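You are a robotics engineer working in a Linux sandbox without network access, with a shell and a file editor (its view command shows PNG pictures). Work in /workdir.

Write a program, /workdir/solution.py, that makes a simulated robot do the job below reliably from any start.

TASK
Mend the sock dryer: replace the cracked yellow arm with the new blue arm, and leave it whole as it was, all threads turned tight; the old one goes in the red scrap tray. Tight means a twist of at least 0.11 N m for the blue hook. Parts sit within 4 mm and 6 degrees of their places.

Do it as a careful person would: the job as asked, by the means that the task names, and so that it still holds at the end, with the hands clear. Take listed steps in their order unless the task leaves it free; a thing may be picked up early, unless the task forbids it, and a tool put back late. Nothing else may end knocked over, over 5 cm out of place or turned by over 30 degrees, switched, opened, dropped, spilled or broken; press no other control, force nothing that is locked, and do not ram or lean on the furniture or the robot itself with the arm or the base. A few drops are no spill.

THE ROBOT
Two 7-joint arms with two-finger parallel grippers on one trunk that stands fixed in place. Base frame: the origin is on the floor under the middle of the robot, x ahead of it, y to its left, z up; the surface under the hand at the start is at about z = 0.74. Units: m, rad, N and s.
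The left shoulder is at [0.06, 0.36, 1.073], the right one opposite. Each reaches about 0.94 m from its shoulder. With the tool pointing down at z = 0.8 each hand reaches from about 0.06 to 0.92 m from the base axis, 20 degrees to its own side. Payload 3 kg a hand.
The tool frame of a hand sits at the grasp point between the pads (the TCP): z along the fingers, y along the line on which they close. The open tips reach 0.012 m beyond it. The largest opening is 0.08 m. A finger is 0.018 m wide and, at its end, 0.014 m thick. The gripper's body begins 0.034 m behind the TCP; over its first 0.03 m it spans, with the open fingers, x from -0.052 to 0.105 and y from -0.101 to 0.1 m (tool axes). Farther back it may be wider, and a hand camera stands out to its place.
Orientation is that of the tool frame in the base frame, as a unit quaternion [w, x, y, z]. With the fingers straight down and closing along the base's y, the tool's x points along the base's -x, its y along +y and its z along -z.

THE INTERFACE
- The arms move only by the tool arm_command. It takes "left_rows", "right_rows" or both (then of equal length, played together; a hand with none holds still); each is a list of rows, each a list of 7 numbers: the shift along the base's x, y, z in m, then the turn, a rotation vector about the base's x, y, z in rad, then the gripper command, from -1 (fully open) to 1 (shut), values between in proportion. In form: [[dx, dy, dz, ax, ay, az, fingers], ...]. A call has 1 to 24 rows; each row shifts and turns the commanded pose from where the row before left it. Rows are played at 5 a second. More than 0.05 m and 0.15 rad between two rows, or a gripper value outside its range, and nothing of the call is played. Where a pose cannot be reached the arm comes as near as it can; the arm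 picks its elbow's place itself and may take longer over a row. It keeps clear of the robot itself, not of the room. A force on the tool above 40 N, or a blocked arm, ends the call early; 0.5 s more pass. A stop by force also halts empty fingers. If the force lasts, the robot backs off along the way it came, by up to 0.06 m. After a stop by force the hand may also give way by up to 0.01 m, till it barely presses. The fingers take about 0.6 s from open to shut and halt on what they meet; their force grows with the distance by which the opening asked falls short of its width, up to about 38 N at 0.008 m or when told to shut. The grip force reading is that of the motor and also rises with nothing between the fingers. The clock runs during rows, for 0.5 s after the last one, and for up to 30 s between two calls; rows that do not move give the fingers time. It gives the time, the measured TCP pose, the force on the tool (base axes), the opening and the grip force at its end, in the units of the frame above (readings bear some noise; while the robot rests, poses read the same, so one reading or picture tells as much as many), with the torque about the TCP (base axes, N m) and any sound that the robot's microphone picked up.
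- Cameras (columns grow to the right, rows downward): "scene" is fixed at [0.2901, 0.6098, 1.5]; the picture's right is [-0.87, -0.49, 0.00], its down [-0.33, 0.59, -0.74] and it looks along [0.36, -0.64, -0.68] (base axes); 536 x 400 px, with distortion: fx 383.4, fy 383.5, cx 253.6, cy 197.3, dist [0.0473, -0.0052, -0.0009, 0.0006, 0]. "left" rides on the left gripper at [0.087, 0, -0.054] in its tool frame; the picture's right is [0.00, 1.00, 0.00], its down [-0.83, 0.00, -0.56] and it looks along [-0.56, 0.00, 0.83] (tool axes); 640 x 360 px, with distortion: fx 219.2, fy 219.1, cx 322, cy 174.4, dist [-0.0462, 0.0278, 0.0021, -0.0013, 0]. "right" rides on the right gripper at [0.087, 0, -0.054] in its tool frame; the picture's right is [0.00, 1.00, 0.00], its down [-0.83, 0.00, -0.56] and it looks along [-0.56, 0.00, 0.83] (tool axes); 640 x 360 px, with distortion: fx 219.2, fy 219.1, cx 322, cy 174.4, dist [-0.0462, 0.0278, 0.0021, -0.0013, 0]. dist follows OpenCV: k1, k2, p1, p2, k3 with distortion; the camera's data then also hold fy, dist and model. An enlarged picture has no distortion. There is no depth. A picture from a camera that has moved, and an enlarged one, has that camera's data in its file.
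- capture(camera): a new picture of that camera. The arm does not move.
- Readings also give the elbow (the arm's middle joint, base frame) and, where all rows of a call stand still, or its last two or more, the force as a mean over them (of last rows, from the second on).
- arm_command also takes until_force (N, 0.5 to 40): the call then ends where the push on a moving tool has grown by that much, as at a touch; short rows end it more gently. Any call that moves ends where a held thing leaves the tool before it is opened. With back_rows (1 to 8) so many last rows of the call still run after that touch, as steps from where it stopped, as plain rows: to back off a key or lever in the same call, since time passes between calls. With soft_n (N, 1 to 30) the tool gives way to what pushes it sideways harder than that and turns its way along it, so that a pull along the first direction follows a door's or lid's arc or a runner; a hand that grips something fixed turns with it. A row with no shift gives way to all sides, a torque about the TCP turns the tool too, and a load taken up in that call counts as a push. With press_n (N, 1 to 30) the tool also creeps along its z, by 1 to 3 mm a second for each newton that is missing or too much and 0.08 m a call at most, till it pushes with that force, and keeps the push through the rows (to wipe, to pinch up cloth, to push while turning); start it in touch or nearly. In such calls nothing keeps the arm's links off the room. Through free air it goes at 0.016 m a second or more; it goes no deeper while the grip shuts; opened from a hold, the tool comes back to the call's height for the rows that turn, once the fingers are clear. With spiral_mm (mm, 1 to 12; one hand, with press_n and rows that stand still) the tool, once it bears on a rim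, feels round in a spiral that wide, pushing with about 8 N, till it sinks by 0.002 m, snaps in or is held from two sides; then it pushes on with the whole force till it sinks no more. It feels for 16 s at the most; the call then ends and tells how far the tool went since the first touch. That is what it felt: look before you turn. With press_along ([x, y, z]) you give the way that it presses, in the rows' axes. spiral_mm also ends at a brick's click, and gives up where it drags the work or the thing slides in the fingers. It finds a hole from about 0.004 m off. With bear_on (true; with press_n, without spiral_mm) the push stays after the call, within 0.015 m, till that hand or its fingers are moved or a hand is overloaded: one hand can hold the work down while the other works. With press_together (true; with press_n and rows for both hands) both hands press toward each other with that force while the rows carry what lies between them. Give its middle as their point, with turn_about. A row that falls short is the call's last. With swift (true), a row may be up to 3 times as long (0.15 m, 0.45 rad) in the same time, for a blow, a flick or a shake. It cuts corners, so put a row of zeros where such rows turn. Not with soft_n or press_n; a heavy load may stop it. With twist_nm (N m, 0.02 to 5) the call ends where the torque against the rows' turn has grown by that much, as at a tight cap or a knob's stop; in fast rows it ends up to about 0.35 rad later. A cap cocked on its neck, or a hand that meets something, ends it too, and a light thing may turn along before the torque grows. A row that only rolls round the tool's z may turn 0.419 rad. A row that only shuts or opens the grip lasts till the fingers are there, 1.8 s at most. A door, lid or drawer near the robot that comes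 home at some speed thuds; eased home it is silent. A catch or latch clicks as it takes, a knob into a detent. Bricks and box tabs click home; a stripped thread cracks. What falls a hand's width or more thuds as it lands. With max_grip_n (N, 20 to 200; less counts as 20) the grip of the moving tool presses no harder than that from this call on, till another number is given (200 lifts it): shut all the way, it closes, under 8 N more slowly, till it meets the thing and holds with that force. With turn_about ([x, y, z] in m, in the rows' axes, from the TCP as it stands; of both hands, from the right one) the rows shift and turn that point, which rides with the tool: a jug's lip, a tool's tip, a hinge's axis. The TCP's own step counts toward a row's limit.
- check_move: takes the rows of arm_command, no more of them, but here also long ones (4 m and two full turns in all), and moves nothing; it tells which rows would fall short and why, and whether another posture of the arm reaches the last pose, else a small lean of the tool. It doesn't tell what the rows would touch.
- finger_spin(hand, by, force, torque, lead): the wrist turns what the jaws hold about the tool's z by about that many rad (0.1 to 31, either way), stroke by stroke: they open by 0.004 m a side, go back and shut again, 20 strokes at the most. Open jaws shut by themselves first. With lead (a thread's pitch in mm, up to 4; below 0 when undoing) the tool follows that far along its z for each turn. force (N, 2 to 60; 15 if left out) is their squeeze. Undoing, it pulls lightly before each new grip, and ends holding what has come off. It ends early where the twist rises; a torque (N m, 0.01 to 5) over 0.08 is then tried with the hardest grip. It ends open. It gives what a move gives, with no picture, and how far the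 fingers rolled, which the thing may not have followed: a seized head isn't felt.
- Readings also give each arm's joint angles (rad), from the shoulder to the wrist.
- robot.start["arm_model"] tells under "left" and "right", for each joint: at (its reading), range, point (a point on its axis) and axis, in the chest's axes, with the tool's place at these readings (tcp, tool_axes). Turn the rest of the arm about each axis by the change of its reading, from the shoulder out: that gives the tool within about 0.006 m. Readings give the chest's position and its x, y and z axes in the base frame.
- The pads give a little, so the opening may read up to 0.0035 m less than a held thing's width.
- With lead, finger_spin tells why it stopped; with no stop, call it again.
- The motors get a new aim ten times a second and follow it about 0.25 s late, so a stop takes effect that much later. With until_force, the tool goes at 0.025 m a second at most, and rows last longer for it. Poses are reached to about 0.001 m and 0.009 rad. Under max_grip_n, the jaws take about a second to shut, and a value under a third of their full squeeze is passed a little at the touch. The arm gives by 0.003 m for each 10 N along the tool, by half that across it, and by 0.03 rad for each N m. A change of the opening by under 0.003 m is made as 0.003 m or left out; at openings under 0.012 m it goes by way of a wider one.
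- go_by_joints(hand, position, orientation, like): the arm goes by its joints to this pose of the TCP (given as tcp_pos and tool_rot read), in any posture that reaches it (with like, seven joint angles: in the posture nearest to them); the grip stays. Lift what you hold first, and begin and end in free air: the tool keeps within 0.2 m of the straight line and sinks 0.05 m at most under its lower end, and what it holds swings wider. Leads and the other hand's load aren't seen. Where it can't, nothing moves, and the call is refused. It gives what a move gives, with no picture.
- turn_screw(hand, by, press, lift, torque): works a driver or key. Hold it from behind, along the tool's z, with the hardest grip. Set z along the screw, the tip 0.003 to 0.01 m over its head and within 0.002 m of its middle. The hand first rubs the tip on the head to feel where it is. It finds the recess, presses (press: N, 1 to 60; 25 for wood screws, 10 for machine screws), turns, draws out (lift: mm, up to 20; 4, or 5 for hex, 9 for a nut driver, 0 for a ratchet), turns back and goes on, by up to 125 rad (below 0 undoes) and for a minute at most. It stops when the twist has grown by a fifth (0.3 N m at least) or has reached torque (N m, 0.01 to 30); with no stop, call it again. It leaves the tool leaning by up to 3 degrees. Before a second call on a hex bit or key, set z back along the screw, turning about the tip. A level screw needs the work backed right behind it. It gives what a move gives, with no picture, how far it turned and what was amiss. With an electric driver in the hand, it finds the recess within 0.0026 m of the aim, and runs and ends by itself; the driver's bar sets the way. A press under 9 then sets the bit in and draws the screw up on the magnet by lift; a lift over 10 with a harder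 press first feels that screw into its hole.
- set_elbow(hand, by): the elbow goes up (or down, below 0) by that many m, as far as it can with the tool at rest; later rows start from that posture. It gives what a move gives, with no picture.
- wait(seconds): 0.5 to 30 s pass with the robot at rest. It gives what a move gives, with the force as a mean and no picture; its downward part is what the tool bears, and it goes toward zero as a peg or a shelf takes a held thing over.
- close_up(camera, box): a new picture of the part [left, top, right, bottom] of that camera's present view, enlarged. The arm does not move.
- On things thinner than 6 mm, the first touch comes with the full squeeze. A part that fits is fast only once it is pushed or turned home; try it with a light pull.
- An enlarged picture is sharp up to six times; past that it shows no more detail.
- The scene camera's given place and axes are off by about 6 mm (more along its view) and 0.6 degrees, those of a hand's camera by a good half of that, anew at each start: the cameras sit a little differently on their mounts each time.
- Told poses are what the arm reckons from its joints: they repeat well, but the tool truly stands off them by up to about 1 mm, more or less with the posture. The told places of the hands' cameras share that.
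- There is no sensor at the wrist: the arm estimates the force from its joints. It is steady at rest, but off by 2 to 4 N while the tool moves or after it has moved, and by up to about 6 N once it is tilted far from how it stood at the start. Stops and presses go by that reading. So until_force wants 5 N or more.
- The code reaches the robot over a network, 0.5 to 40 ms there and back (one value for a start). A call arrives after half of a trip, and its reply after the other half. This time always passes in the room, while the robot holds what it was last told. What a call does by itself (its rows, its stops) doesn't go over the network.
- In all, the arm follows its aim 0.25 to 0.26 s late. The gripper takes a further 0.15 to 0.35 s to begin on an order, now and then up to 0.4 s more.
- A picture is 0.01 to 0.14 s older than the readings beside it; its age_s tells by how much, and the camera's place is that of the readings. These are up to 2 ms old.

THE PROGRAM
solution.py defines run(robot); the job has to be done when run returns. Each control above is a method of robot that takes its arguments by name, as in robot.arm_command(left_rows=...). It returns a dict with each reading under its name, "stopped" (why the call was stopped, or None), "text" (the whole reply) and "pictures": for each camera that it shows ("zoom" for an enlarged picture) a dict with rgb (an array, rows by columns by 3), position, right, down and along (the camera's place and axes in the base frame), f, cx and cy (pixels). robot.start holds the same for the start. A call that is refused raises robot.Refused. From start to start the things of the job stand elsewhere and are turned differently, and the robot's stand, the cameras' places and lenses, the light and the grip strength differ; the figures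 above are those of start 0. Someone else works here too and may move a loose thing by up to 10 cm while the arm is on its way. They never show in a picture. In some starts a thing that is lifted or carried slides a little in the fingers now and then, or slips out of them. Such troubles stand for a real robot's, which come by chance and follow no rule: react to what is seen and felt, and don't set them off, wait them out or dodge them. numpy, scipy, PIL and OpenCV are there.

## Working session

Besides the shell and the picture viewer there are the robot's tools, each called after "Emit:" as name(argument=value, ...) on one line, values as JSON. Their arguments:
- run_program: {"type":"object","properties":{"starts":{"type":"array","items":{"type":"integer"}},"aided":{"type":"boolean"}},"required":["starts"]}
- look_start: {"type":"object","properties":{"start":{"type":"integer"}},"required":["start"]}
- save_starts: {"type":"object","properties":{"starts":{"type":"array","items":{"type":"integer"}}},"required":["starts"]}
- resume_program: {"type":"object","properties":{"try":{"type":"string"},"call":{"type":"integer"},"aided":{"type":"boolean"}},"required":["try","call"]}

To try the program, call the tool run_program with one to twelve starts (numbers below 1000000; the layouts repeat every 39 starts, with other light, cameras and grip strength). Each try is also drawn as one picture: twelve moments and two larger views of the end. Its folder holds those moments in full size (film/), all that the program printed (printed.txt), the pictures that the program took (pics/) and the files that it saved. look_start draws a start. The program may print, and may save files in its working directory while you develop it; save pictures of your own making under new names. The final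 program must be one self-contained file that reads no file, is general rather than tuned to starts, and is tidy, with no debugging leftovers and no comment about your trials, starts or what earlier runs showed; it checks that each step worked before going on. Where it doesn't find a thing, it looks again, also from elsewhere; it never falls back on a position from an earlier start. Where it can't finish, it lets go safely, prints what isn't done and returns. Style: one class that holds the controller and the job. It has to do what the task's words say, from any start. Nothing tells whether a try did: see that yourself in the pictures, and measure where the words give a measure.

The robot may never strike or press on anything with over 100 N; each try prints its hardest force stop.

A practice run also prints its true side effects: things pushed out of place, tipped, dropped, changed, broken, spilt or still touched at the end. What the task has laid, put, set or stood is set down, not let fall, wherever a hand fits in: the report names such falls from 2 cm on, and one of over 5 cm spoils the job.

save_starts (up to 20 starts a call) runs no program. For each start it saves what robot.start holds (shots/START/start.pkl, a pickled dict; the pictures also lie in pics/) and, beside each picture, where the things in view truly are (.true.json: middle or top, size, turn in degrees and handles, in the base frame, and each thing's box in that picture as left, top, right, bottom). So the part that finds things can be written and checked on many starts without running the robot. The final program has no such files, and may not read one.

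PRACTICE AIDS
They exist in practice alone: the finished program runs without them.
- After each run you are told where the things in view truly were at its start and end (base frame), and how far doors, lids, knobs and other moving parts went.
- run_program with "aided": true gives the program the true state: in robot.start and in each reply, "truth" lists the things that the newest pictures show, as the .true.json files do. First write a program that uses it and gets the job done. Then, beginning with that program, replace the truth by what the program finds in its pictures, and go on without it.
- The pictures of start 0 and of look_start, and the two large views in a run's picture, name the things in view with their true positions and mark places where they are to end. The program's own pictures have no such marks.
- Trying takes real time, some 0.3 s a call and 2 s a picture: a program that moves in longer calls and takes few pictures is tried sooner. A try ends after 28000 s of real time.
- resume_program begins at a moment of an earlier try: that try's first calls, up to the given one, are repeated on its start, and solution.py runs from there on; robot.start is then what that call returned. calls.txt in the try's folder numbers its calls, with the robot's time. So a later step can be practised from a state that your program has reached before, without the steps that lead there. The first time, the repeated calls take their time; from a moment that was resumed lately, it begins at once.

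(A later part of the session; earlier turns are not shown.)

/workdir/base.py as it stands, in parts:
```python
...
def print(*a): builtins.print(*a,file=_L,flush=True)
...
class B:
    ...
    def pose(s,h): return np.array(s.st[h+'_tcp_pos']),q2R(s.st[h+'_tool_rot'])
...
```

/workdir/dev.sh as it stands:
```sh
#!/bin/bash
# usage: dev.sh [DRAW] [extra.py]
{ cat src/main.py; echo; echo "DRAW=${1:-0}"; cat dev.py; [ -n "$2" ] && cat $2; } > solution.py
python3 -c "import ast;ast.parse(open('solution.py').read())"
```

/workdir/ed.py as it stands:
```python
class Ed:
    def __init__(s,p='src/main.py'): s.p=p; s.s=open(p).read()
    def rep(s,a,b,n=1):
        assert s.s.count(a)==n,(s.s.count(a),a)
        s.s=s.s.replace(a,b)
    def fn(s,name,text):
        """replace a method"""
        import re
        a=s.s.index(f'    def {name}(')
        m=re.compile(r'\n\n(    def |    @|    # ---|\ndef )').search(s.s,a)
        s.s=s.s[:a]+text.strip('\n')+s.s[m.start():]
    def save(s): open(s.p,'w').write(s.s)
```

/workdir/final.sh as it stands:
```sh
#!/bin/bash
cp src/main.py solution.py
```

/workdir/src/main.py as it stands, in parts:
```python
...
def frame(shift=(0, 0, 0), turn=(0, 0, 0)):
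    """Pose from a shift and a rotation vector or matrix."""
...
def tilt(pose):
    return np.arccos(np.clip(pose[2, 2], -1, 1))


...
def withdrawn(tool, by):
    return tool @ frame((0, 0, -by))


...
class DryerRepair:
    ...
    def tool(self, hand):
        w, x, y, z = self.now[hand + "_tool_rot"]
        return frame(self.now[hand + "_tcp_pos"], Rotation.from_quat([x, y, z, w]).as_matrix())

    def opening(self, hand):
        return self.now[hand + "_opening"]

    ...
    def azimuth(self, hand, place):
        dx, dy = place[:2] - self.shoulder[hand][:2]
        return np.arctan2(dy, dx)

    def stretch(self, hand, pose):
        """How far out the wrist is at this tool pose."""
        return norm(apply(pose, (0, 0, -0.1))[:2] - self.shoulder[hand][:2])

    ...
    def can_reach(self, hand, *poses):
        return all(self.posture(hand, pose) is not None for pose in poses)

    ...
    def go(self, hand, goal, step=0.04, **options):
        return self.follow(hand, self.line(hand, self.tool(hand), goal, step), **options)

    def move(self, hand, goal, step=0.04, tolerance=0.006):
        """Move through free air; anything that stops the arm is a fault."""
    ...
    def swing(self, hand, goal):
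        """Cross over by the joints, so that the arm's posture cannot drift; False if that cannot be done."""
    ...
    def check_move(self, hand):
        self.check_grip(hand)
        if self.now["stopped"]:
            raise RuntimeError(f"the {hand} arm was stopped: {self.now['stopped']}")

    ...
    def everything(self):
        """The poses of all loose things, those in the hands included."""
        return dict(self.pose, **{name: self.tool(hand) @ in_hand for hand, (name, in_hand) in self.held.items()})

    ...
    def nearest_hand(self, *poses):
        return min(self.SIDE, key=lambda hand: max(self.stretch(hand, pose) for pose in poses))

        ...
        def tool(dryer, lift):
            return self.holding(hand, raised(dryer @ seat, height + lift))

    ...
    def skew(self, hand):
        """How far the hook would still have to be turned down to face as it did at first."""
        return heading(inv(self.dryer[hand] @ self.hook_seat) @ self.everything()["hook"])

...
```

```bash
cd /workdir && cat > /tmp/tw.py <<'E'
import re,glob,numpy as np
rows=[]
for f in sorted(sum((glob.glob(f'runs/{a}_start*/log.txt') for a in ('053','055','070','071','074','079')),[])):
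    t=open(f).read()
    if '< tighten = True' not in t: continue
    j=t.index('< tighten = True'); i=t.rindex('> tighten',0,j); seg=t[i:j]
    m=re.findall(r'< twist\(\w+, (\d)\) = (\S+) tcp \[.*?\| (\S+) .* op (\S+)',seg)
    w=lambda v:float(v)%180-90
    e=re.findall(r'examine\(\) = \(\[.*?\| (\S+)',t[j:t.index('is_fitted',j)])
    one=[x for x in m if x[0]=='1']; four=[float(x[1]) for x in m if x[0]=='4']
    if e: rows.append((w(e[-1]),f"{f[5:8]}/{f[14:-8]:4} hook {w(e[-1]):5.1f} hand {w(one[0][2]):5.1f}>{w(one[-1][2]):5.1f} closed {four[0]:.2f} open {four[1]:5.2f} pry {1e3*(float(one[-1][3])-float(one[0][3])):.1f} | "+' '.join('%.2f'%float(x[1]) for x in one[-5:])))
for r in sorted(rows): print(r[1])
E
python /tmp/tw.py
```

```text
079/1033 hook  -5.0 hand  10.0>-16.7 closed 0.51 open -0.03 pry 1.9 | 0.31 0.47 0.36 0.55 0.45
053/111  hook  -3.3 hand   0.8>-14.4 closed 0.49 open -0.00 pry 1.5 | 0.39 0.37 0.42 0.58 0.59
071/130  hook  -3.1 hand   8.4>-14.5 closed 0.54 open -0.01 pry 1.6 | 0.45 0.49 0.42 0.56 0.60
074/12   hook  -3.1 hand   3.3>-13.9 closed 0.49 open -0.01 pry 1.7 | 0.23 0.38 0.46 0.54 0.58
071/129  hook  -2.9 hand   8.6> -8.3 closed 0.39 open -0.06 pry 0.6 | 0.53 0.40 0.48 0.59 0.46
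070/133  hook  -2.8 hand  10.9>-14.4 closed 0.50 open -0.08 pry 1.7 | 0.43 0.30 0.52 0.39 0.42
053/113  hook  -2.6 hand  10.1>-12.7 closed 0.45 open -0.01 pry 1.4 | 0.52 0.39 0.46 0.54 0.51
053/114  hook  -2.6 hand   8.9>-14.4 closed 0.56 open  0.07 pry 1.6 | 0.29 0.19 0.51 0.52 0.65
053/109  hook  -2.1 hand  12.6> -6.3 closed 0.49 open  0.03 pry 0.4 | 0.56 0.39 0.51 0.55 0.57
053/104  hook  -2.0 hand   7.8>-13.1 closed 0.54 open  0.08 pry 1.9 | 0.58 0.47 0.44 0.49 0.57
053/115  hook  -1.9 hand   8.6> -8.6 closed 0.48 open -0.08 pry 0.8 | 0.35 0.49 0.40 0.51 0.60
071/128  hook  -1.5 hand   5.4> -3.9 closed 0.47 open -0.02 pry 0.0 | 0.46 0.24 0.55 0.49 0.55
053/107  hook  -1.4 hand   4.9> -4.3 closed 0.48 open  0.08 pry 0.2 | 0.33 0.40 0.38 0.52 0.66
079/138  hook  -1.3 hand  11.0>-12.1 closed 0.49 open  0.10 pry 1.9 | 0.42 0.42 0.46 0.50 0.46
053/105  hook  -1.1 hand   9.8> -3.3 closed 0.71 open  0.06 pry 0.0 | 0.33 0.21 0.62 0.31 0.74
053/110  hook  -1.0 hand  10.9>-11.7 closed 0.39 open -0.09 pry 1.8 | 0.24 0.26 0.35 0.51 0.45
074/6    hook  -1.0 hand   4.9>-12.1 closed 0.39 open -0.11 pry 1.8 | 0.29 0.36 0.45 0.37 0.31
053/112  hook   0.9 hand   5.6> -9.4 closed 0.35 open -0.02 pry 1.6 | 0.46 0.43 0.27 0.32 0.40
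053/106  hook   1.3 hand   4.3> -7.1 closed 0.52 open  0.00 pry 1.6 | 0.49 0.51 0.36 0.51 0.38
053/108  hook   1.7 hand   6.2> -9.2 closed 0.40 open -0.09 pry 1.8 | 0.23 0.25 0.41 0.35 0.37
079/152  hook   1.7 hand  -4.1> -9.6 closed 0.36 open -0.15 pry 1.1 | 0.31 0.39 0.33 0.41
074/13   hook   2.4 hand   2.6> -4.9 closed 0.49 open  0.06 pry 1.0 | 0.35 0.46 0.44 0.55 0.55
074/148  hook   2.5 hand  -5.2> -6.6 closed 0.37 open -0.06 pry 0.3 | 0.21 0.36
070/134  hook   5.4 hand   9.5> -4.0 closed 0.53 open  0.21 pry 1.9 | 0.40 0.40 0.39 0.50 0.55
```

```bash
cd /workdir && cat > /tmp/e.py <<'E'
from ed import Ed
e=Ed()
e.rep('''        self.rack = None
        self.map_corner''','''        self.misses = []             # (hand, tool pose) of grips that came up empty
        self.rack = None
        self.map_corner''')
e.rep('''    def above(self, hand, pose, height):''','''    def drawn_in(self, hand, pose, by):
        """The pose shifted toward the shoulder."""
        return frame(-by * frame(turn=(0, 0, self.azimuth(hand, pose[:3, 3])))[:3, 0]) @ pose

    def above(self, hand, pose, height):''')
e.rep('''        inward = frame(turn=(0, 0, self.azimuth(hand, pose[:3, 3])))[:3, 0] * -0.012
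        choices = (frame(k * inward) @ pose for k in range(6))
        return next((choice for choice in choices if self.can_reach(hand, choice)), pose)
''','''        choices = (self.drawn_in(hand, pose, 0.012 * k) for k in range(6))
        return next((choice for choice in choices if self.can_reach(hand, choice)), pose)

    def rise(self, hand, height):
        """Go straight up to this height over the table; an arm that sticks on the way is drawn in by its joints."""
        top = self.above(hand, self.tool(hand), height)
        self.go(hand, top)
        self.check_move(hand)
        if norm((self.tool(hand) - top)[:3, 3]) > 0.03 and not self.swing(hand, self.drawn_in(hand, top, 0.06)):
            self.move(hand, top, tolerance=0.03)
''')
e.rep('''                self.move(hand, self.above(hand, start, height), tolerance=0.03)
''','''                self.rise(hand, height)
''')
e.rep('''    def choose_grip(self''','''    def is_doubtful(self, hand, tool):
        """Whether a grip would have the farther arm nearly stretched, or has come up empty before."""
        if hand != self.nearest_hand(tool) and self.stretch(hand, tool) > self.REACH - 0.05:
            return True
        return any(hand == taker and norm((tool - earlier) * (0.05, 0.05, 0.05, 1)) < 0.012
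                   for taker, earlier in self.misses)

    def choose_grip(self''')
e.rep('''                    if tilt(tool @ self.DOWN) < 0.9 and all(
''','''                    if tilt(tool @ self.DOWN) < 0.9 and not (order and self.is_doubtful(hand, tool)) and all(
''')
e.rep('''            self.move(hand, withdrawn(self.tool(hand), 0.055), 0.02)
            raise RuntimeError(f"the fingers missed''','''            self.misses.append((hand, self.everything()[name] @ offset))
            self.move(hand, withdrawn(self.tool(hand), 0.055), 0.02)
            raise RuntimeError(f"the fingers missed''')
e.rep('''            if pried or twist > 0.8 or (step > 1 and twist > 0.5 and not 0.0 < self.skew(hand) < 0.5):
''','''            lag = (self.opening(hand) - self.width[hand]) / 0.011    # of the hook behind the jaws that it pries
            enough = 0.3 if -0.3 < self.skew(hand) + lag < -0.06 else 0.5
            if pried or twist > 0.8 or (step > 1 and twist > enough and not 0.0 < self.skew(hand) < 0.5):
''')
e.save()
E
./py /tmp/e.py; awk 'length>120' src/main.py; sed -n '/def free_place/,/def rest/p' src/main.py; ./py /tmp/o177.py | tail -3; cat /tmp/mc.py | head -60; cat dd.sh
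```

```text
    def free_place(self, hand, user):
        """Level axes on the table where this hand can put its thing down and the user can get at it."""
        name, in_hand = self.held[hand]
        first, last = self.rest(name, in_hand)
        footprint = np.vstack([apply(pose, filling(self.pieces(name))[::7]) for pose in (first, last)])
        size = norm(footprint[:, :2], axis=1).max()
        places = self.map_corner + self.CELL * np.dstack(np.mgrid[:self.CELLS, :self.CELLS][::-1])
        hub = self.dryer[hand][:3, 3]
        way, beyond = norm(places - hub[:2], axis=2), places[..., 0] - hub[0]
        stretches = np.array([norm(places - self.shoulder[either][:2], axis=2) for either in (hand, user)])
        handy = (stretches.min(0) > 0.35) & (stretches.max(0) < self.REACH - 0.015)
        for choosy, back, swing in ((True, 0.3, 0.0), (False, 0.2, 0.6), (False, 0.2, -0.6)):
            relief = self.relief(hand)
            room = self.clearance(self.bare > 0)
            gap = self.clearance((relief < self.table + 0.002) & (way > self.STAR_RADIUS))
            score = (np.minimum(room, size + 0.06) + 0.5 * np.minimum(gap, size + 0.07) - 0.3 * way
                     - np.maximum(stretches.max(0) - self.REACH + 0.08, 0) - 0.3 * np.maximum(beyond + 0.1, 0))
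            free, relief = np.minimum(room, gap), cv2.dilate(relief, np.ones((7, 7)))
            usable = handy & (free > 0.048)
            for place in places[usable][np.argsort(-score[usable])][::15]:
                choices = [frame(np.r_[place, self.table], (0, 0, yaw)) for yaw in np.arange(12) * np.pi / 6]
                choices = [axes for axes in choices
                           if self.sample(free, self.cells(apply(axes, footprint))).min() > 0.006
                           and (not choosy or self.is_handy(user, name, axes @ last, relief))]
                choice = self.best_place(hand, name, in_hand, choices, relief)
                if choice is not None:
                    return choice
            self.travel(hand, self.viewpoint(hand, hub, 0.33, back, swing))
            self.note_table(self.look(hand))
        raise RuntimeError("there is no free place on the table")

    def is_handy(self, hand, name, pose, relief):
        """Whether a part stands upright at this pose, or the hand has room for a grip that can right it."""
        grips = self.other_grips(name)[:32 if name == "lid" else 4]
        return tilt(pose) < 0.3 or any(
            self.fits(raised(pose @ offset, 0.008), width + self.PLAY, relief) and self.can_reach(hand, pose @ offset)
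            for offset, width in grips)

    def rest(self, name, in_hand):
[546.2 -245.6 757.0 | 136.3 -0.4 -99.6] 0.67 right 0.03 [540.1 -252.0 755.9 | 46.4 24.8 -179.6] [ 0.2766  0.5962  0.      2.0929 -0.2786  0.8543 -3.4474] 0.5278041495856752
[546.5 -245.6 756.3 | 136.3 -0.3 -99.5] 0.83 right 0.03 [540.3 -252.0 755.9 | 46.4 24.9 -179.7] [ 0.277   0.5968  0.      2.0917 -0.2814  0.8557 -3.4457] 0.5280269893419625
[546.6 -245.4 756.3 | 136.1 -0.4 -99.6] 0.82 right 0.03 [540.4 -251.7 755.9 | 46.3 24.7 -179.6] [ 0.2764  0.5965  0.      2.0921 -0.2765  0.8536 -3.4473] 0.5281415031833194
import sys; sys.path.insert(0,'/tmp')
from s import *
from multiprocessing import Pool
STATES=[('047_start20',238),('047_start35',230),('047_start12',None),('047_start31',None),('045_start6',None),('047_start30',None)]
def base(k):
    run,n=STATES[k%len(STATES)]
    ns=sorted(int(p.split('_')[-1][:-4]) for p in glob.glob(f'runs/{run}/state_*.pkl'))
    j=load(run,n or ns[-1]); return run,j
def trial(a):
    kind,seed=a; name,roll={'up':('lid',0),'flip':('lid',np.pi),'hook':('hook',1.74),'new':('new arm',np.pi/2),'old':('old arm',np.pi/2)}[kind]
    run,j=base(seed); rng=np.random.default_rng(seed); hub=j.dryer['right'][:3,3]
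    j.pose['tray']=j.grounded('left','tray',j.pose['tray']); j.held={}; j.lost=set()
    t=j.pose['tray'][:3,3]
    j.pose['old arm']=frame(t+(.073,-.005,.009),(0,0,np.pi))@frame(turn=(np.pi/2,0,0))
    j.pose['hook']=frame(hub+(-.155,-.215,-.081)); j.pose['lid']=frame(hub+(-.157,.18,-.081))
    j.pose['new arm']=j.dryer['right']@j.slot(0,j.ARM_SAG) if name!='old arm' else j.rack
    if name=='hook': j.pose['lid']=j.dryer['right']
    corners=np.vstack(j.pieces(name)); rel=j.relief('right',[name])
    rel[norm(j.map_corner+j.CELL*np.dstack(np.mgrid[:j.CELLS,:j.CELLS][::-1])-hub[:2],axis=2)<.18]=j.table
    for _ in range(2000):
        T=frame(turn=(0,0,rng.uniform(0,6.3)))@frame(turn=(roll*(1 if name=='lid' else rng.choice([1,-1])),0,0))
        c=apply(T,corners); r=rng.uniform(.07,.26); an=np.radians(rng.uniform(90,320))
        T=frame(np.r_[hub[:2]+r*np.array([np.cos(an),np.sin(an)])-middle_of([c])[:2],j.table-c[:,2].min()])@T
        pts=apply(T,filling(j.pieces(name))); hi=pts[pts[:,2]>j.table+.0085,:2]
        pegs=np.array([apply(j.dryer['right']@j.slot(k),p.mean(0))[:2] for k in range(name.endswith('arm'),6) for p in j.PEGS[1::2]])
        if norm(hi[:,None]-pegs,axis=2).min()>.006 and norm(pts[:,:2]-hub[:2],axis=1).min()>.042 and j.sample(rel,j.cells(pts)).max()<j.table+.002 and pts[:,0].min()>hub[0]-.3: break
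    j.pose[name]=T
    s=f'{kind} {seed} {run[4:]} r {r:.3f} an {np.degrees(an):.0f}: '
    t0=time.process_time()
    if j.choose_grip(name): return s+'grip'
    hands=sorted(j.SIDE,key=lambda h:j.stretch(h,T)); n=0
    for rnd in range(3):
        T=j.pose[name]
        rake,hand=next(((rk,h) for rk in j.RAKES if rk!=name and norm((j.pose[rk]-j.dryer['left'])[:2,3])>.1 and j.choose_grip(rk) for h in hands if j.plan_stroke(h,rk,inv(j.top_grips(rk)[0][0]),name)),(None,None))
        if not rake: return s+' NO PLAN'
        s+=f'{rake} {hand} '; keep=j.pose.pop(rake)
        for k in range(6):
            st=j.plan_stroke(hand,rake,inv(j.top_grips(rake)[0][0]),name)
            if st is None: break
            j.pose[name]=st[2]; s+=f'[{norm((st[1]-st[0])[:3,3])*1e3:.0f}{"L" if tilt(st[0])>.1 else ""}->{norm(j.centred(name,st[2])[:2,3]-hub[:2])*1e3:.0f}]'
            if j.choose_grip(name): return s+f' ok {time.process_time()-t0:.0f}s'
        j.pose[rake]=keep
    return s+' FAIL'
if __name__=='__main__':
    cv2.setNumThreads(1)
    n=int(sys.argv[2])
    with Pool(4) as p:
        for kind in sys.argv[1].split(','):
            out=p.map(trial,[(kind,k) for k in range(n)],1)
            print(kind,'grip',sum(o.endswith('grip') for o in out),'raked',sum(' ok ' in o for o in out),'of',n,'max t',max([int(o.split()[-1][:-1]) for o in out if ' ok ' in o]+[0]))
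            for o in out:
                if 'NO PLAN' in o or 'FAIL' in o: print('   ',o,flush=True)
#!/bin/bash
# dd.sh DRAW SEED 'dict'
{ echo "SEED=$2; DROPS=$3"; cat drop.py; } > /tmp/drop_extra.py; ./dev.sh $1 /tmp/drop_extra.py
```

```bash
cd /workdir; cat drop.py; ./dev.sh 0
```

```text
# ---- induced drops: DROPS = {step number: probability}
import os
_rng = [None]; _step = [-1]; _armed = [False]
_bring = DryerRepair.bring
def _bring2(self, *a):
    if _rng[0] is None: _rng[0] = np.random.default_rng(int(abs(self.robot.start['left_tcp_pos'][0] * 1e4)) + SEED)
    step = {'take_off': 0 if a[0] == 'hook' else 1, 'scrap': 2, 'fit_arm': 3, 'fit_lid': 4, 'fit_hook': 5}[a[1].__name__]
    if step > _step[0]:
        _step[0] = step
        _armed[0] = a[0] if _rng[0].random() < DROPS.get(step, 0) else False
    return _bring(self, *a)
DryerRepair.bring = _bring2
_carry = DryerRepair.carry
def _carry2(self, hand, goal):
    if _armed[0] != self.held[hand][0] or norm(goal[:2, 3] - self.tool(hand)[:2, 3]) < 0.08: return _carry(self, hand, goal)
    _armed[0] = False
    def play(hand, steps, **o):
        del self.play
        k = int(_rng[0].integers(0, len(steps) - 1))
        if SEED >= 100:
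            r = norm(self.tool(hand)[:2, 3] + np.cumsum(steps, 0)[:, :2] - self.dryer[hand][:2, 3], axis=1)
            ks = np.nonzero((r > 0.03) & (r < 0.16))[0]
            if len(ks): k = int(_rng[0].choice(ks))
        op = float(1 - (self.width[hand] + 0.014) / 0.04)
        rows = [[*map(float, s), 1.0 if i < k else op] for i, s in enumerate((list(steps) + [np.zeros(6)] * 3)[:k + 3])] + [[0.] * 6 + [op]] + [[0.] * 6 + [1.0]] * 3
        for i in range(0, len(rows), 24): self.now = self.robot.arm_command(**{hand + '_rows': rows[i:i + 24]})
        name, ih = self.held[hand]
        L('DROP', name, f'row {k}/{len(steps)} at', P(inv(frame(self.dryer[hand][:3, 3] - (0, 0, .081))) @ self.tool(hand) @ ih), 'hub', self.dryer[hand][:2, 3].round(3))
        return None
    self.play = play
    return _carry(self, hand, goal)
DryerRepair.carry = _carry2
```

Emit:
run_program(starts=[177,184], aided=true)

```text
start 177: the program ran to its end; ended at 590 s after 380 calls; force stops 0; side effects: none; picture: runs/085_start177/film.png
truly, at the start (base frame, m): blue arm middle [0.68, -0.145, 0.785], turned -90.0 degrees; blue arm middle [0.762, -0.097, 0.785], turned -30.0 degrees; blue arm middle [0.762, -0.003, 0.785], turned 30.0 degrees; blue arm middle [0.68, 0.045, 0.785], turned 90.0 degrees; blue arm middle [0.673, -0.38, 0.797], turned 0.0 degrees; blue arm middle [0.598, -0.097, 0.785], turned -150.0 degrees; hub lid middle [0.68, -0.05, 0.83], turned -90.0 degrees; blue hook middle [0.68, -0.05, 0.882], turned -90.0 degrees; cracked yellow arm middle [0.598, -0.003, 0.785], turned 150.0 degrees; scrap tray top [0.68, 0.29, 0.744], turned -90.0 degrees; red scrap tray middle [0.68, 0.29, 0.755], turned -90.0 degrees
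truly, at the end (base frame, m): blue arm middle [0.68, -0.145, 0.785], turned -90.0 degrees; blue arm middle [0.762, -0.097, 0.785], turned -30.0 degrees; blue arm middle [0.762, -0.003, 0.785], turned 30.0 degrees; blue arm middle [0.68, 0.045, 0.785], turned 90.0 degrees; blue arm middle [0.598, -0.002, 0.785], turned 150.0 degrees; blue arm middle [0.598, -0.097, 0.785], turned -150.0 degrees; hub lid middle [0.681, -0.051, 0.83], turned -90.0 degrees; blue hook middle [0.68, -0.05, 0.882], turned -93.0 degrees; cracked yellow arm middle [0.673, 0.255, 0.749], turned 178.0 degrees; scrap tray top [0.68, 0.29, 0.744], turned -90.0 degrees
The hook bore a twist of 0.41 N m.
The arm is replaced and the old one is in the tray. The hook is tight, 3.1 degrees askew.
The dryer is mended.

start 184: the program ran to its end; ended at 724 s after 452 calls; force stops 0; side effects: none; picture: runs/085_start184/film.png
truly, at the start (base frame, m): blue arm middle [0.68, -0.045, 0.785], turned -90.0 degrees; blue arm middle [0.762, 0.003, 0.785], turned -30.0 degrees; blue arm middle [0.762, 0.097, 0.785], turned 30.0 degrees; blue arm middle [0.68, 0.144, 0.785], turned 90.0 degrees; blue arm middle [0.673, -0.28, 0.797], turned 0.0 degrees; blue arm middle [0.598, 0.003, 0.785], turned -150.0 degrees; hub lid middle [0.68, 0.05, 0.83], turned -90.0 degrees; blue hook middle [0.68, 0.05, 0.882], turned -90.0 degrees; cracked yellow arm middle [0.598, 0.097, 0.785], turned 150.0 degrees; scrap tray top [0.68, 0.39, 0.744], turned -90.0 degrees
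truly, at the end (base frame, m): blue arm middle [0.68, -0.045, 0.785], turned -90.0 degrees; blue arm middle [0.762, 0.003, 0.785], turned -30.0 degrees; blue arm middle [0.762, 0.097, 0.785], turned 30.0 degrees; blue arm middle [0.68, 0.144, 0.785], turned 90.0 degrees; blue arm middle [0.598, 0.097, 0.785], turned 150.0 degrees; blue arm middle [0.598, 0.003, 0.785], turned -150.0 degrees; hub lid middle [0.681, 0.049, 0.83], turned -90.0 degrees; blue hook middle [0.68, 0.05, 0.882], turned -89.0 degrees; cracked yellow arm middle [0.666, 0.366, 0.749], turned 174.0 degrees; scrap tray top [0.68, 0.39, 0.744], turned -90.0 degrees
Trouble: the fingers missed the lid.
The hook bore a twist of 0.36 N m.
The arm is replaced and the old one is in the tray. The hook is tight, 1.0 degrees askew.
The dryer is mended.
```

```bash
cd /workdir && ./dd.sh 0 7 '{0:0.2,1:0.25,2:0.3,3:0.4,4:0.25,5:0.8}'
```

```text
(no output)
```

Emit:
run_program(starts=[177,163,173,168,162,161,172,158,153,155], aided=true)

```text
start 177: the program ran to its end; ended at 946 s after 548 calls; force stops 0; side effects: none; picture: runs/086_start177/film.png
truly, at the start (base frame, m): blue arm middle [0.68, -0.145, 0.785], turned -90.0 degrees; blue arm middle [0.762, -0.097, 0.785], turned -30.0 degrees; blue arm middle [0.762, -0.003, 0.785], turned 30.0 degrees; blue arm middle [0.68, 0.045, 0.785], turned 90.0 degrees; blue arm middle [0.673, -0.38, 0.797], turned 0.0 degrees; blue arm middle [0.598, -0.097, 0.785], turned -150.0 degrees; hub lid middle [0.68, -0.05, 0.83], turned -90.0 degrees; blue hook middle [0.68, -0.05, 0.882], turned -90.0 degrees; cracked yellow arm middle [0.598, -0.003, 0.785], turned 150.0 degrees; scrap tray top [0.68, 0.29, 0.744],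 turned -90.0 degrees; red scrap tray middle [0.68, 0.29, 0.755], turned -90.0 degrees
truly, at the end (base frame, m): blue arm middle [0.68, -0.145, 0.785], turned -90.0 degrees; blue arm middle [0.762, -0.097, 0.785], turned -30.0 degrees; blue arm middle [0.762, -0.003, 0.785], turned 30.0 degrees; blue arm middle [0.68, 0.045, 0.785], turned 90.0 degrees; blue arm middle [0.598, -0.003, 0.785], turned 150.0 degrees; blue arm middle [0.598, -0.097, 0.785], turned -150.0 degrees; hub lid middle [0.68, -0.05, 0.83], turned 109.0 degrees; blue hook middle [0.68, -0.05, 0.882], turned -90.0 degrees; cracked yellow arm middle [0.675, 0.254, 0.749], turned 177.0 degrees; scrap tray top [0.68, 0.29, 0.744], turned -90.0 degrees
Trouble: the lid slipped out of the right hand.
Trouble: the hook slipped out of the right hand.
Trouble: the hook slipped out of the right hand.
The hook bore a twist of 0.47 N m.
The arm is replaced and the old one is in the tray. The hook is tight, 0.4 degrees askew.
The dryer is mended.

start 163: the program ran to its end; ended at 485 s after 317 calls; force stops 0; side effects: none; picture: runs/086_start163/film.png
truly, at the start (base frame, m): blue arm middle [0.68, -0.045, 0.785], turned -90.0 degrees; blue arm middle [0.762, 0.003, 0.785], turned -30.0 degrees; blue arm middle [0.762, 0.097, 0.785], turned 30.0 degrees; blue arm middle [0.68, 0.144, 0.785], turned 90.0 degrees; blue arm middle [0.673, -0.28, 0.797], turned 0.0 degrees; blue arm middle [0.598, 0.003, 0.785], turned -150.0 degrees; hub lid middle [0.68, 0.05, 0.83], turned -90.0 degrees; blue hook middle [0.68, 0.05, 0.882], turned -90.0 degrees; cracked yellow arm middle [0.598, 0.097, 0.785], turned 150.0 degrees; scrap tray top [0.68, 0.39, 0.744], turned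 -90.0 degrees
truly, at the end (base frame, m): blue arm middle [0.68, -0.045, 0.784], turned -90.0 degrees; blue arm middle [0.762, 0.003, 0.784], turned -30.0 degrees; blue arm middle [0.762, 0.097, 0.784], turned 30.0 degrees; blue arm middle [0.68, 0.144, 0.784], turned 90.0 degrees; blue arm middle [0.673, -0.28, 0.797], turned 0.0 degrees; blue arm middle [0.598, 0.003, 0.784], turned -150.0 degrees; hub lid middle [0.526, 0.226, 0.749], turned -90.0 degrees; blue hook middle [0.525, -0.168, 0.783], turned -90.0 degrees; cracked yellow arm middle [0.712, 0.394, 0.767], turned 105.0 degrees; scrap tray top [0.672, 0.431, 0.744], turned -80.0 degrees
Trouble: the hand did not get over the tray.
Trouble: the old arm slipped out of the left hand.
Trouble: the old arm is not where it was.
Trouble: the old arm is not where it was.
Trouble: the old arm is not where it was.
Trouble: the old arm is not where it was.
Trouble: the fingers missed the old arm.
Giving up: too much went wrong with the old arm. Not done: scrap the old arm, fit the new arm, put the lid back, screw the hook tight.

start 173: the program ran to its end; ended at 800 s after 489 calls; force stops 0; side effects: none; picture: runs/086_start173/film.png
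truly, at the start (base frame, m): blue arm middle [0.78, -0.045, 0.785], turned -90.0 degrees; blue arm middle [0.862, 0.003, 0.785], turned -30.0 degrees; blue arm middle [0.862, 0.097, 0.785], turned 30.0 degrees; blue arm middle [0.78, 0.144, 0.785], turned 90.0 degrees; blue arm middle [0.773, -0.28, 0.797], turned 0.0 degrees; blue arm middle [0.698, 0.003, 0.785], turned -150.0 degrees; hub lid middle [0.78, 0.05, 0.83], turned -90.0 degrees; blue hook middle [0.78, 0.05, 0.882], turned -90.0 degrees; cracked yellow arm middle [0.698, 0.097, 0.785], turned 150.0 degrees; scrap tray top [0.78, 0.39, 0.744], turned -90.0 degrees
truly, at the end (base frame, m): blue arm middle [0.78, -0.045, 0.785], turned -90.0 degrees; blue arm middle [0.862, 0.002, 0.785], turned -30.0 degrees; blue arm middle [0.862, 0.097, 0.785], turned 30.0 degrees; blue arm middle [0.78, 0.144, 0.785], turned 90.0 degrees; blue arm middle [0.698, 0.097, 0.785], turned 150.0 degrees; blue arm middle [0.698, 0.003, 0.785], turned -150.0 degrees; hub lid middle [0.779, 0.05, 0.83], turned -76.0 degrees; blue hook middle [0.78, 0.05, 0.882], turned -85.0 degrees; cracked yellow arm middle [0.77, 0.362, 0.749], turned 177.0 degrees; scrap tray top [0.78, 0.39, 0.744], turned -90.0 degrees
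Trouble: the new arm slipped out of the right hand.
The hook bore a twist of 0.62 N m.
The arm is replaced and the old one is in the tray. The hook is tight, 4.7 degrees askew.
The dryer is mended.

start 168: the program ran to its end; ended at 1221 s after 754 calls; force stops 0; side effects: none; picture: runs/086_start168/film.png
truly, at the start (base frame, m): blue arm middle [0.73, -0.245, 0.785], turned -90.0 degrees; blue arm middle [0.812, -0.197, 0.785], turned -30.0 degrees; blue arm middle [0.812, -0.103, 0.785], turned 30.0 degrees; blue arm middle [0.73, -0.056, 0.785], turned 90.0 degrees; blue arm middle [0.723, -0.48, 0.797], turned 0.0 degrees; blue arm middle [0.648, -0.197, 0.785], turned -150.0 degrees; hub lid middle [0.73, -0.15, 0.83], turned -90.0 degrees; blue hook middle [0.73, -0.15, 0.882], turned -90.0 degrees; cracked yellow arm middle [0.648, -0.103, 0.785], turned 150.0 degrees; scrap tray top [0.73, 0.19, 0.744], turned -90.0 degrees
truly, at the end (base frame, m): blue arm middle [0.73, -0.245, 0.785], turned -90.0 degrees; blue arm middle [0.812, -0.197, 0.785], turned -30.0 degrees; blue arm middle [0.812, -0.103, 0.785], turned 30.0 degrees; blue arm middle [0.73, -0.056, 0.785], turned 90.0 degrees; blue arm middle [0.648, -0.103, 0.785], turned 150.0 degrees; blue arm middle [0.648, -0.197, 0.785], turned -150.0 degrees; hub lid middle [0.731, -0.151, 0.83], turned -89.0 degrees; blue hook middle [0.73, -0.15, 0.882], turned -89.0 degrees; cracked yellow arm middle [0.725, 0.19, 0.749], turned 0.0 degrees; scrap tray top [0.73, 0.179, 0.744], turned -89.0 degrees
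Trouble: the new arm slipped out of the right hand.
Trouble: the lid slipped out of the right hand.
Trouble: the hook slipped out of the right hand.
The hook bore a twist of 0.39 N m.
The arm is replaced and the old one is in the tray. The hook is tight, 0.9 degrees askew.
The dryer is mended.

start 162: the program ran to its end; ended at 578 s after 353 calls; force stops 0; side effects: dryer hook on the floor; dryer arm old was dropped, not set down; picture: runs/086_start162/film.png
truly, at the start (base frame, m): blue arm middle [0.78, -0.195, 0.785], turned -90.0 degrees; blue arm middle [0.862, -0.147, 0.785], turned -30.0 degrees; blue arm middle [0.862, -0.053, 0.785], turned 30.0 degrees; blue arm middle [0.78, -0.006, 0.785], turned 90.0 degrees; blue arm middle [0.773, -0.43, 0.797], turned 0.0 degrees; blue arm middle [0.698, -0.147, 0.785], turned -150.0 degrees; hub lid middle [0.78, -0.1, 0.83], turned -90.0 degrees; blue hook middle [0.78, -0.1, 0.882], turned -90.0 degrees; cracked yellow arm middle [0.698, -0.053, 0.785], turned 150.0 degrees; scrap tray top [0.78, 0.24, 0.744], turned -90.0 degrees
truly, at the end (base frame, m): blue arm middle [0.78, -0.195, 0.784], turned -90.0 degrees; blue arm middle [0.862, -0.147, 0.784], turned -30.0 degrees; blue arm middle [0.862, -0.053, 0.784], turned 30.0 degrees; blue arm middle [0.78, -0.006, 0.784], turned 90.0 degrees; blue arm middle [0.698, -0.053, 0.785], turned 150.0 degrees; blue arm middle [0.698, -0.147, 0.784], turned -150.0 degrees; hub lid middle [0.781, -0.1, 0.83], turned -84.0 degrees; blue hook middle [-0.389, -0.474, 0.01], turned 119.0 degrees; cracked yellow arm middle [0.777, 0.237, 0.749], turned 164.0 degrees; scrap tray top [0.78, 0.24, 0.744], turned -90.0 degrees
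Trouble: the hook slipped out of the right hand.
Trouble: the old arm slipped out of the left hand.
Trouble: the new arm slipped out of the right hand.
Trouble: the hook slipped out of the right hand.
Giving up: the hook was not found. Not done: screw the hook tight.

start 161: the program ran to its end; ended at 331 s after 186 calls; force stops 0; side effects: none; picture: runs/086_start161/film.png
truly, at the start (base frame, m): blue arm middle [0.73, -0.095, 0.785], turned -90.0 degrees; blue arm middle [0.812, -0.047, 0.785], turned -30.0 degrees; blue arm middle [0.812, 0.047, 0.785], turned 30.0 degrees; blue arm middle [0.73, 0.095, 0.785], turned 90.0 degrees; blue arm middle [0.723, -0.33, 0.797], turned 0.0 degrees; blue arm middle [0.648, -0.047, 0.785], turned -150.0 degrees; hub lid middle [0.73, 0.0, 0.83], turned -90.0 degrees; blue hook middle [0.73, 0.0, 0.882], turned -90.0 degrees; cracked yellow arm middle [0.648, 0.047, 0.785], turned 150.0 degrees; scrap tray top [0.73, 0.34, 0.744], turned -90.0 degrees
truly, at the end (base frame, m): blue arm middle [0.73, -0.094, 0.784], turned -90.0 degrees; blue arm middle [0.812, -0.047, 0.784], turned -30.0 degrees; blue arm middle [0.812, 0.047, 0.784], turned 30.0 degrees; blue arm middle [0.73, 0.094, 0.784], turned 90.0 degrees; blue arm middle [0.723, -0.33, 0.797], turned 0.0 degrees; blue arm middle [0.648, -0.047, 0.784], turned -150.0 degrees; hub lid middle [0.731, 0.001, 0.83], turned -90.0 degrees; blue hook middle [0.567, -0.203, 0.783], turned -117.0 degrees; cracked yellow arm middle [0.648, 0.047, 0.784], turned 150.0 degrees; scrap tray top [0.73, 0.34, 0.744], turned -90.0 degrees
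Trouble: the hook slipped out of the right hand.
Trouble: the lid slipped out of the right hand.
Giving up: the lid was not found. Not done: take off the lid, scrap the old arm, fit the new arm, put the lid back, screw the hook tight.

start 172: the program ran to its end; ended at 673 s after 410 calls; force stops 1, the hardest at 40 N; side effects: none; picture: runs/086_start172/film.png
truly, at the start (base frame, m): blue arm middle [0.68, -0.095, 0.785], turned -90.0 degrees; blue arm middle [0.762, -0.047, 0.785], turned -30.0 degrees; blue arm middle [0.762, 0.047, 0.785], turned 30.0 degrees; blue arm middle [0.68, 0.095, 0.785], turned 90.0 degrees; blue arm middle [0.673, -0.33, 0.797], turned 0.0 degrees; blue arm middle [0.598, -0.047, 0.785], turned -150.0 degrees; hub lid middle [0.68, 0.0, 0.83], turned -90.0 degrees; blue hook middle [0.68, 0.0, 0.882], turned -90.0 degrees; cracked yellow arm middle [0.598, 0.047, 0.785], turned 150.0 degrees; scrap tray top [0.68, 0.34, 0.744], turned -90.0 degrees; red scrap tray middle [0.68, 0.34, 0.755], turned -90.0 degrees
truly, at the end (base frame, m): blue arm middle [0.68, -0.095, 0.785], turned -90.0 degrees; blue arm middle [0.762, -0.047, 0.785], turned -30.0 degrees; blue arm middle [0.762, 0.047, 0.785], turned 30.0 degrees; blue arm middle [0.68, 0.095, 0.785], turned 90.0 degrees; blue arm middle [0.598, 0.048, 0.785], turned 150.0 degrees; blue arm middle [0.598, -0.047, 0.785], turned -150.0 degrees; hub lid middle [0.681, 0.001, 0.83], turned -64.0 degrees; blue hook middle [0.68, 0.0, 0.882], turned -90.0 degrees; cracked yellow arm middle [0.672, 0.305, 0.749], turned 177.0 degrees; scrap tray top [0.68, 0.34, 0.744], turned -90.0 degrees
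Trouble: the lid slipped out of the left hand.
Trouble: the old arm slipped out of the left hand.
Trouble: the lid slipped out of the right hand.
The hook bore a twist of 0.46 N m.
The arm is replaced and the old one is in the tray. The hook is tight, 0.3 degrees askew.
The dryer is mended.

start 158: the program ran to its end; ended at 1217 s after 760 calls; force stops 0; side effects: none; picture: runs/086_start158/film.png
truly, at the start (base frame, m): blue arm middle [0.73, -0.195, 0.785], turned -90.0 degrees; blue arm middle [0.812, -0.147, 0.785], turned -30.0 degrees; blue arm middle [0.812, -0.053, 0.785], turned 30.0 degrees; blue arm middle [0.73, -0.005, 0.785], turned 90.0 degrees; blue arm middle [0.723, -0.43, 0.797], turned 0.0 degrees; blue arm middle [0.648, -0.147, 0.785], turned -150.0 degrees; hub lid middle [0.73, -0.1, 0.83], turned -90.0 degrees; blue hook middle [0.73, -0.1, 0.882], turned -90.0 degrees; cracked yellow arm middle [0.648, -0.053, 0.785], turned 150.0 degrees; scrap tray top [0.73, 0.24, 0.744], turned -90.0 degrees; red scrap tray middle [0.73, 0.24, 0.755], turned -90.0 degrees
truly, at the end (base frame, m): blue arm middle [0.73, -0.195, 0.785], turned -90.0 degrees; blue arm middle [0.812, -0.147, 0.785], turned -30.0 degrees; blue arm middle [0.812, -0.053, 0.785], turned 30.0 degrees; blue arm middle [0.73, -0.005, 0.785], turned 90.0 degrees; blue arm middle [0.648, -0.052, 0.785], turned 150.0 degrees; blue arm middle [0.648, -0.147, 0.785], turned -150.0 degrees; hub lid middle [0.73, -0.101, 0.83], turned -125.0 degrees; blue hook middle [0.73, -0.1, 0.882], turned -89.0 degrees; cracked yellow arm middle [0.73, 0.238, 0.749], turned 1.0 degrees; scrap tray top [0.73, 0.236, 0.744], turned -90.0 degrees
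Trouble: the lid slipped out of the right hand.
Trouble: the left hand cannot reach [0.61  0.051 0.843].
Trouble: the hook slipped out of the right hand.
The hook bore a twist of 0.36 N m.
The arm is replaced and the old one is in the tray. The hook is tight, 0.9 degrees askew.
The dryer is mended.

start 153: the program ran to its end; ended at 439 s after 235 calls; force stops 0; side effects: dryer arm old was dropped, not set down; picture: runs/086_start153/film.png
truly, at the start (base frame, m): blue arm middle [0.68, -0.195, 0.785], turned -90.0 degrees; blue arm middle [0.762, -0.147, 0.785], turned -30.0 degrees; blue arm middle [0.762, -0.053, 0.785], turned 30.0 degrees; blue arm middle [0.68, -0.005, 0.785], turned 90.0 degrees; blue arm middle [0.673, -0.43, 0.797], turned 0.0 degrees; blue arm middle [0.598, -0.147, 0.785], turned -150.0 degrees; hub lid middle [0.68, -0.1, 0.83], turned -90.0 degrees; blue hook middle [0.68, -0.1, 0.882], turned -90.0 degrees; cracked yellow arm middle [0.598, -0.053, 0.785], turned 150.0 degrees; scrap tray top [0.68, 0.24, 0.744], turned -90.0 degrees
truly, at the end (base frame, m): blue arm middle [0.68, -0.194, 0.784], turned -90.0 degrees; blue arm middle [0.762, -0.147, 0.784], turned -30.0 degrees; blue arm middle [0.762, -0.053, 0.784], turned 30.0 degrees; blue arm middle [0.68, -0.006, 0.784], turned 90.0 degrees; blue arm middle [0.673, -0.43, 0.797], turned 0.0 degrees; blue arm middle [0.598, -0.147, 0.784], turned -150.0 degrees; hub lid middle [0.55, 0.052, 0.749], turned -87.0 degrees; blue hook middle [0.511, -0.307, 0.783], turned -120.0 degrees; cracked yellow arm middle [0.609, 0.087, 0.748], turned 113.0 degrees; scrap tray top [0.68, 0.246, 0.744], turned -92.0 degrees
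Trouble: the lid slipped out of the right hand.
Trouble: the old arm slipped out of the left hand.
Giving up: neither hand can get at the old arm. Not done: scrap the old arm, fit the new arm, put the lid back, screw the hook tight.

start 155: the program ran to its end; ended at 736 s after 445 calls; force stops 0; side effects: none; picture: runs/086_start155/film.png
truly, at the start (base frame, m): blue arm middle [0.68, -0.245, 0.785], turned -90.0 degrees; blue arm middle [0.762, -0.197, 0.785], turned -30.0 degrees; blue arm middle [0.762, -0.103, 0.785], turned 30.0 degrees; blue arm middle [0.68, -0.055, 0.785], turned 90.0 degrees; blue arm middle [0.673, -0.48, 0.797], turned 0.0 degrees; blue arm middle [0.598, -0.197, 0.785], turned -150.0 degrees; hub lid middle [0.68, -0.15, 0.83], turned -90.0 degrees; blue hook middle [0.68, -0.15, 0.882], turned -90.0 degrees; cracked yellow arm middle [0.598, -0.103, 0.785], turned 150.0 degrees; scrap tray top [0.68, 0.19, 0.744], turned -90.0 degrees
truly, at the end (base frame, m): blue arm middle [0.68, -0.245, 0.785], turned -90.0 degrees; blue arm middle [0.762, -0.197, 0.785], turned -30.0 degrees; blue arm middle [0.762, -0.103, 0.785], turned 30.0 degrees; blue arm middle [0.68, -0.055, 0.785], turned 90.0 degrees; blue arm middle [0.598, -0.102, 0.785], turned 150.0 degrees; blue arm middle [0.598, -0.197, 0.785], turned -150.0 degrees; hub lid middle [0.68, -0.149, 0.83], turned -90.0 degrees; blue hook middle [0.68, -0.15, 0.882], turned -91.0 degrees; cracked yellow arm middle [0.676, 0.16, 0.749], turned 174.0 degrees; scrap tray top [0.68, 0.19, 0.744], turned -90.0 degrees
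Trouble: the hook slipped out of the right hand.
Trouble: the hook slipped out of the right hand.
The hook bore a twist of 0.41 N m.
The arm is replaced and the old one is in the tray. The hook is tight, 0.3 degrees askew.
The dryer is mended.
```

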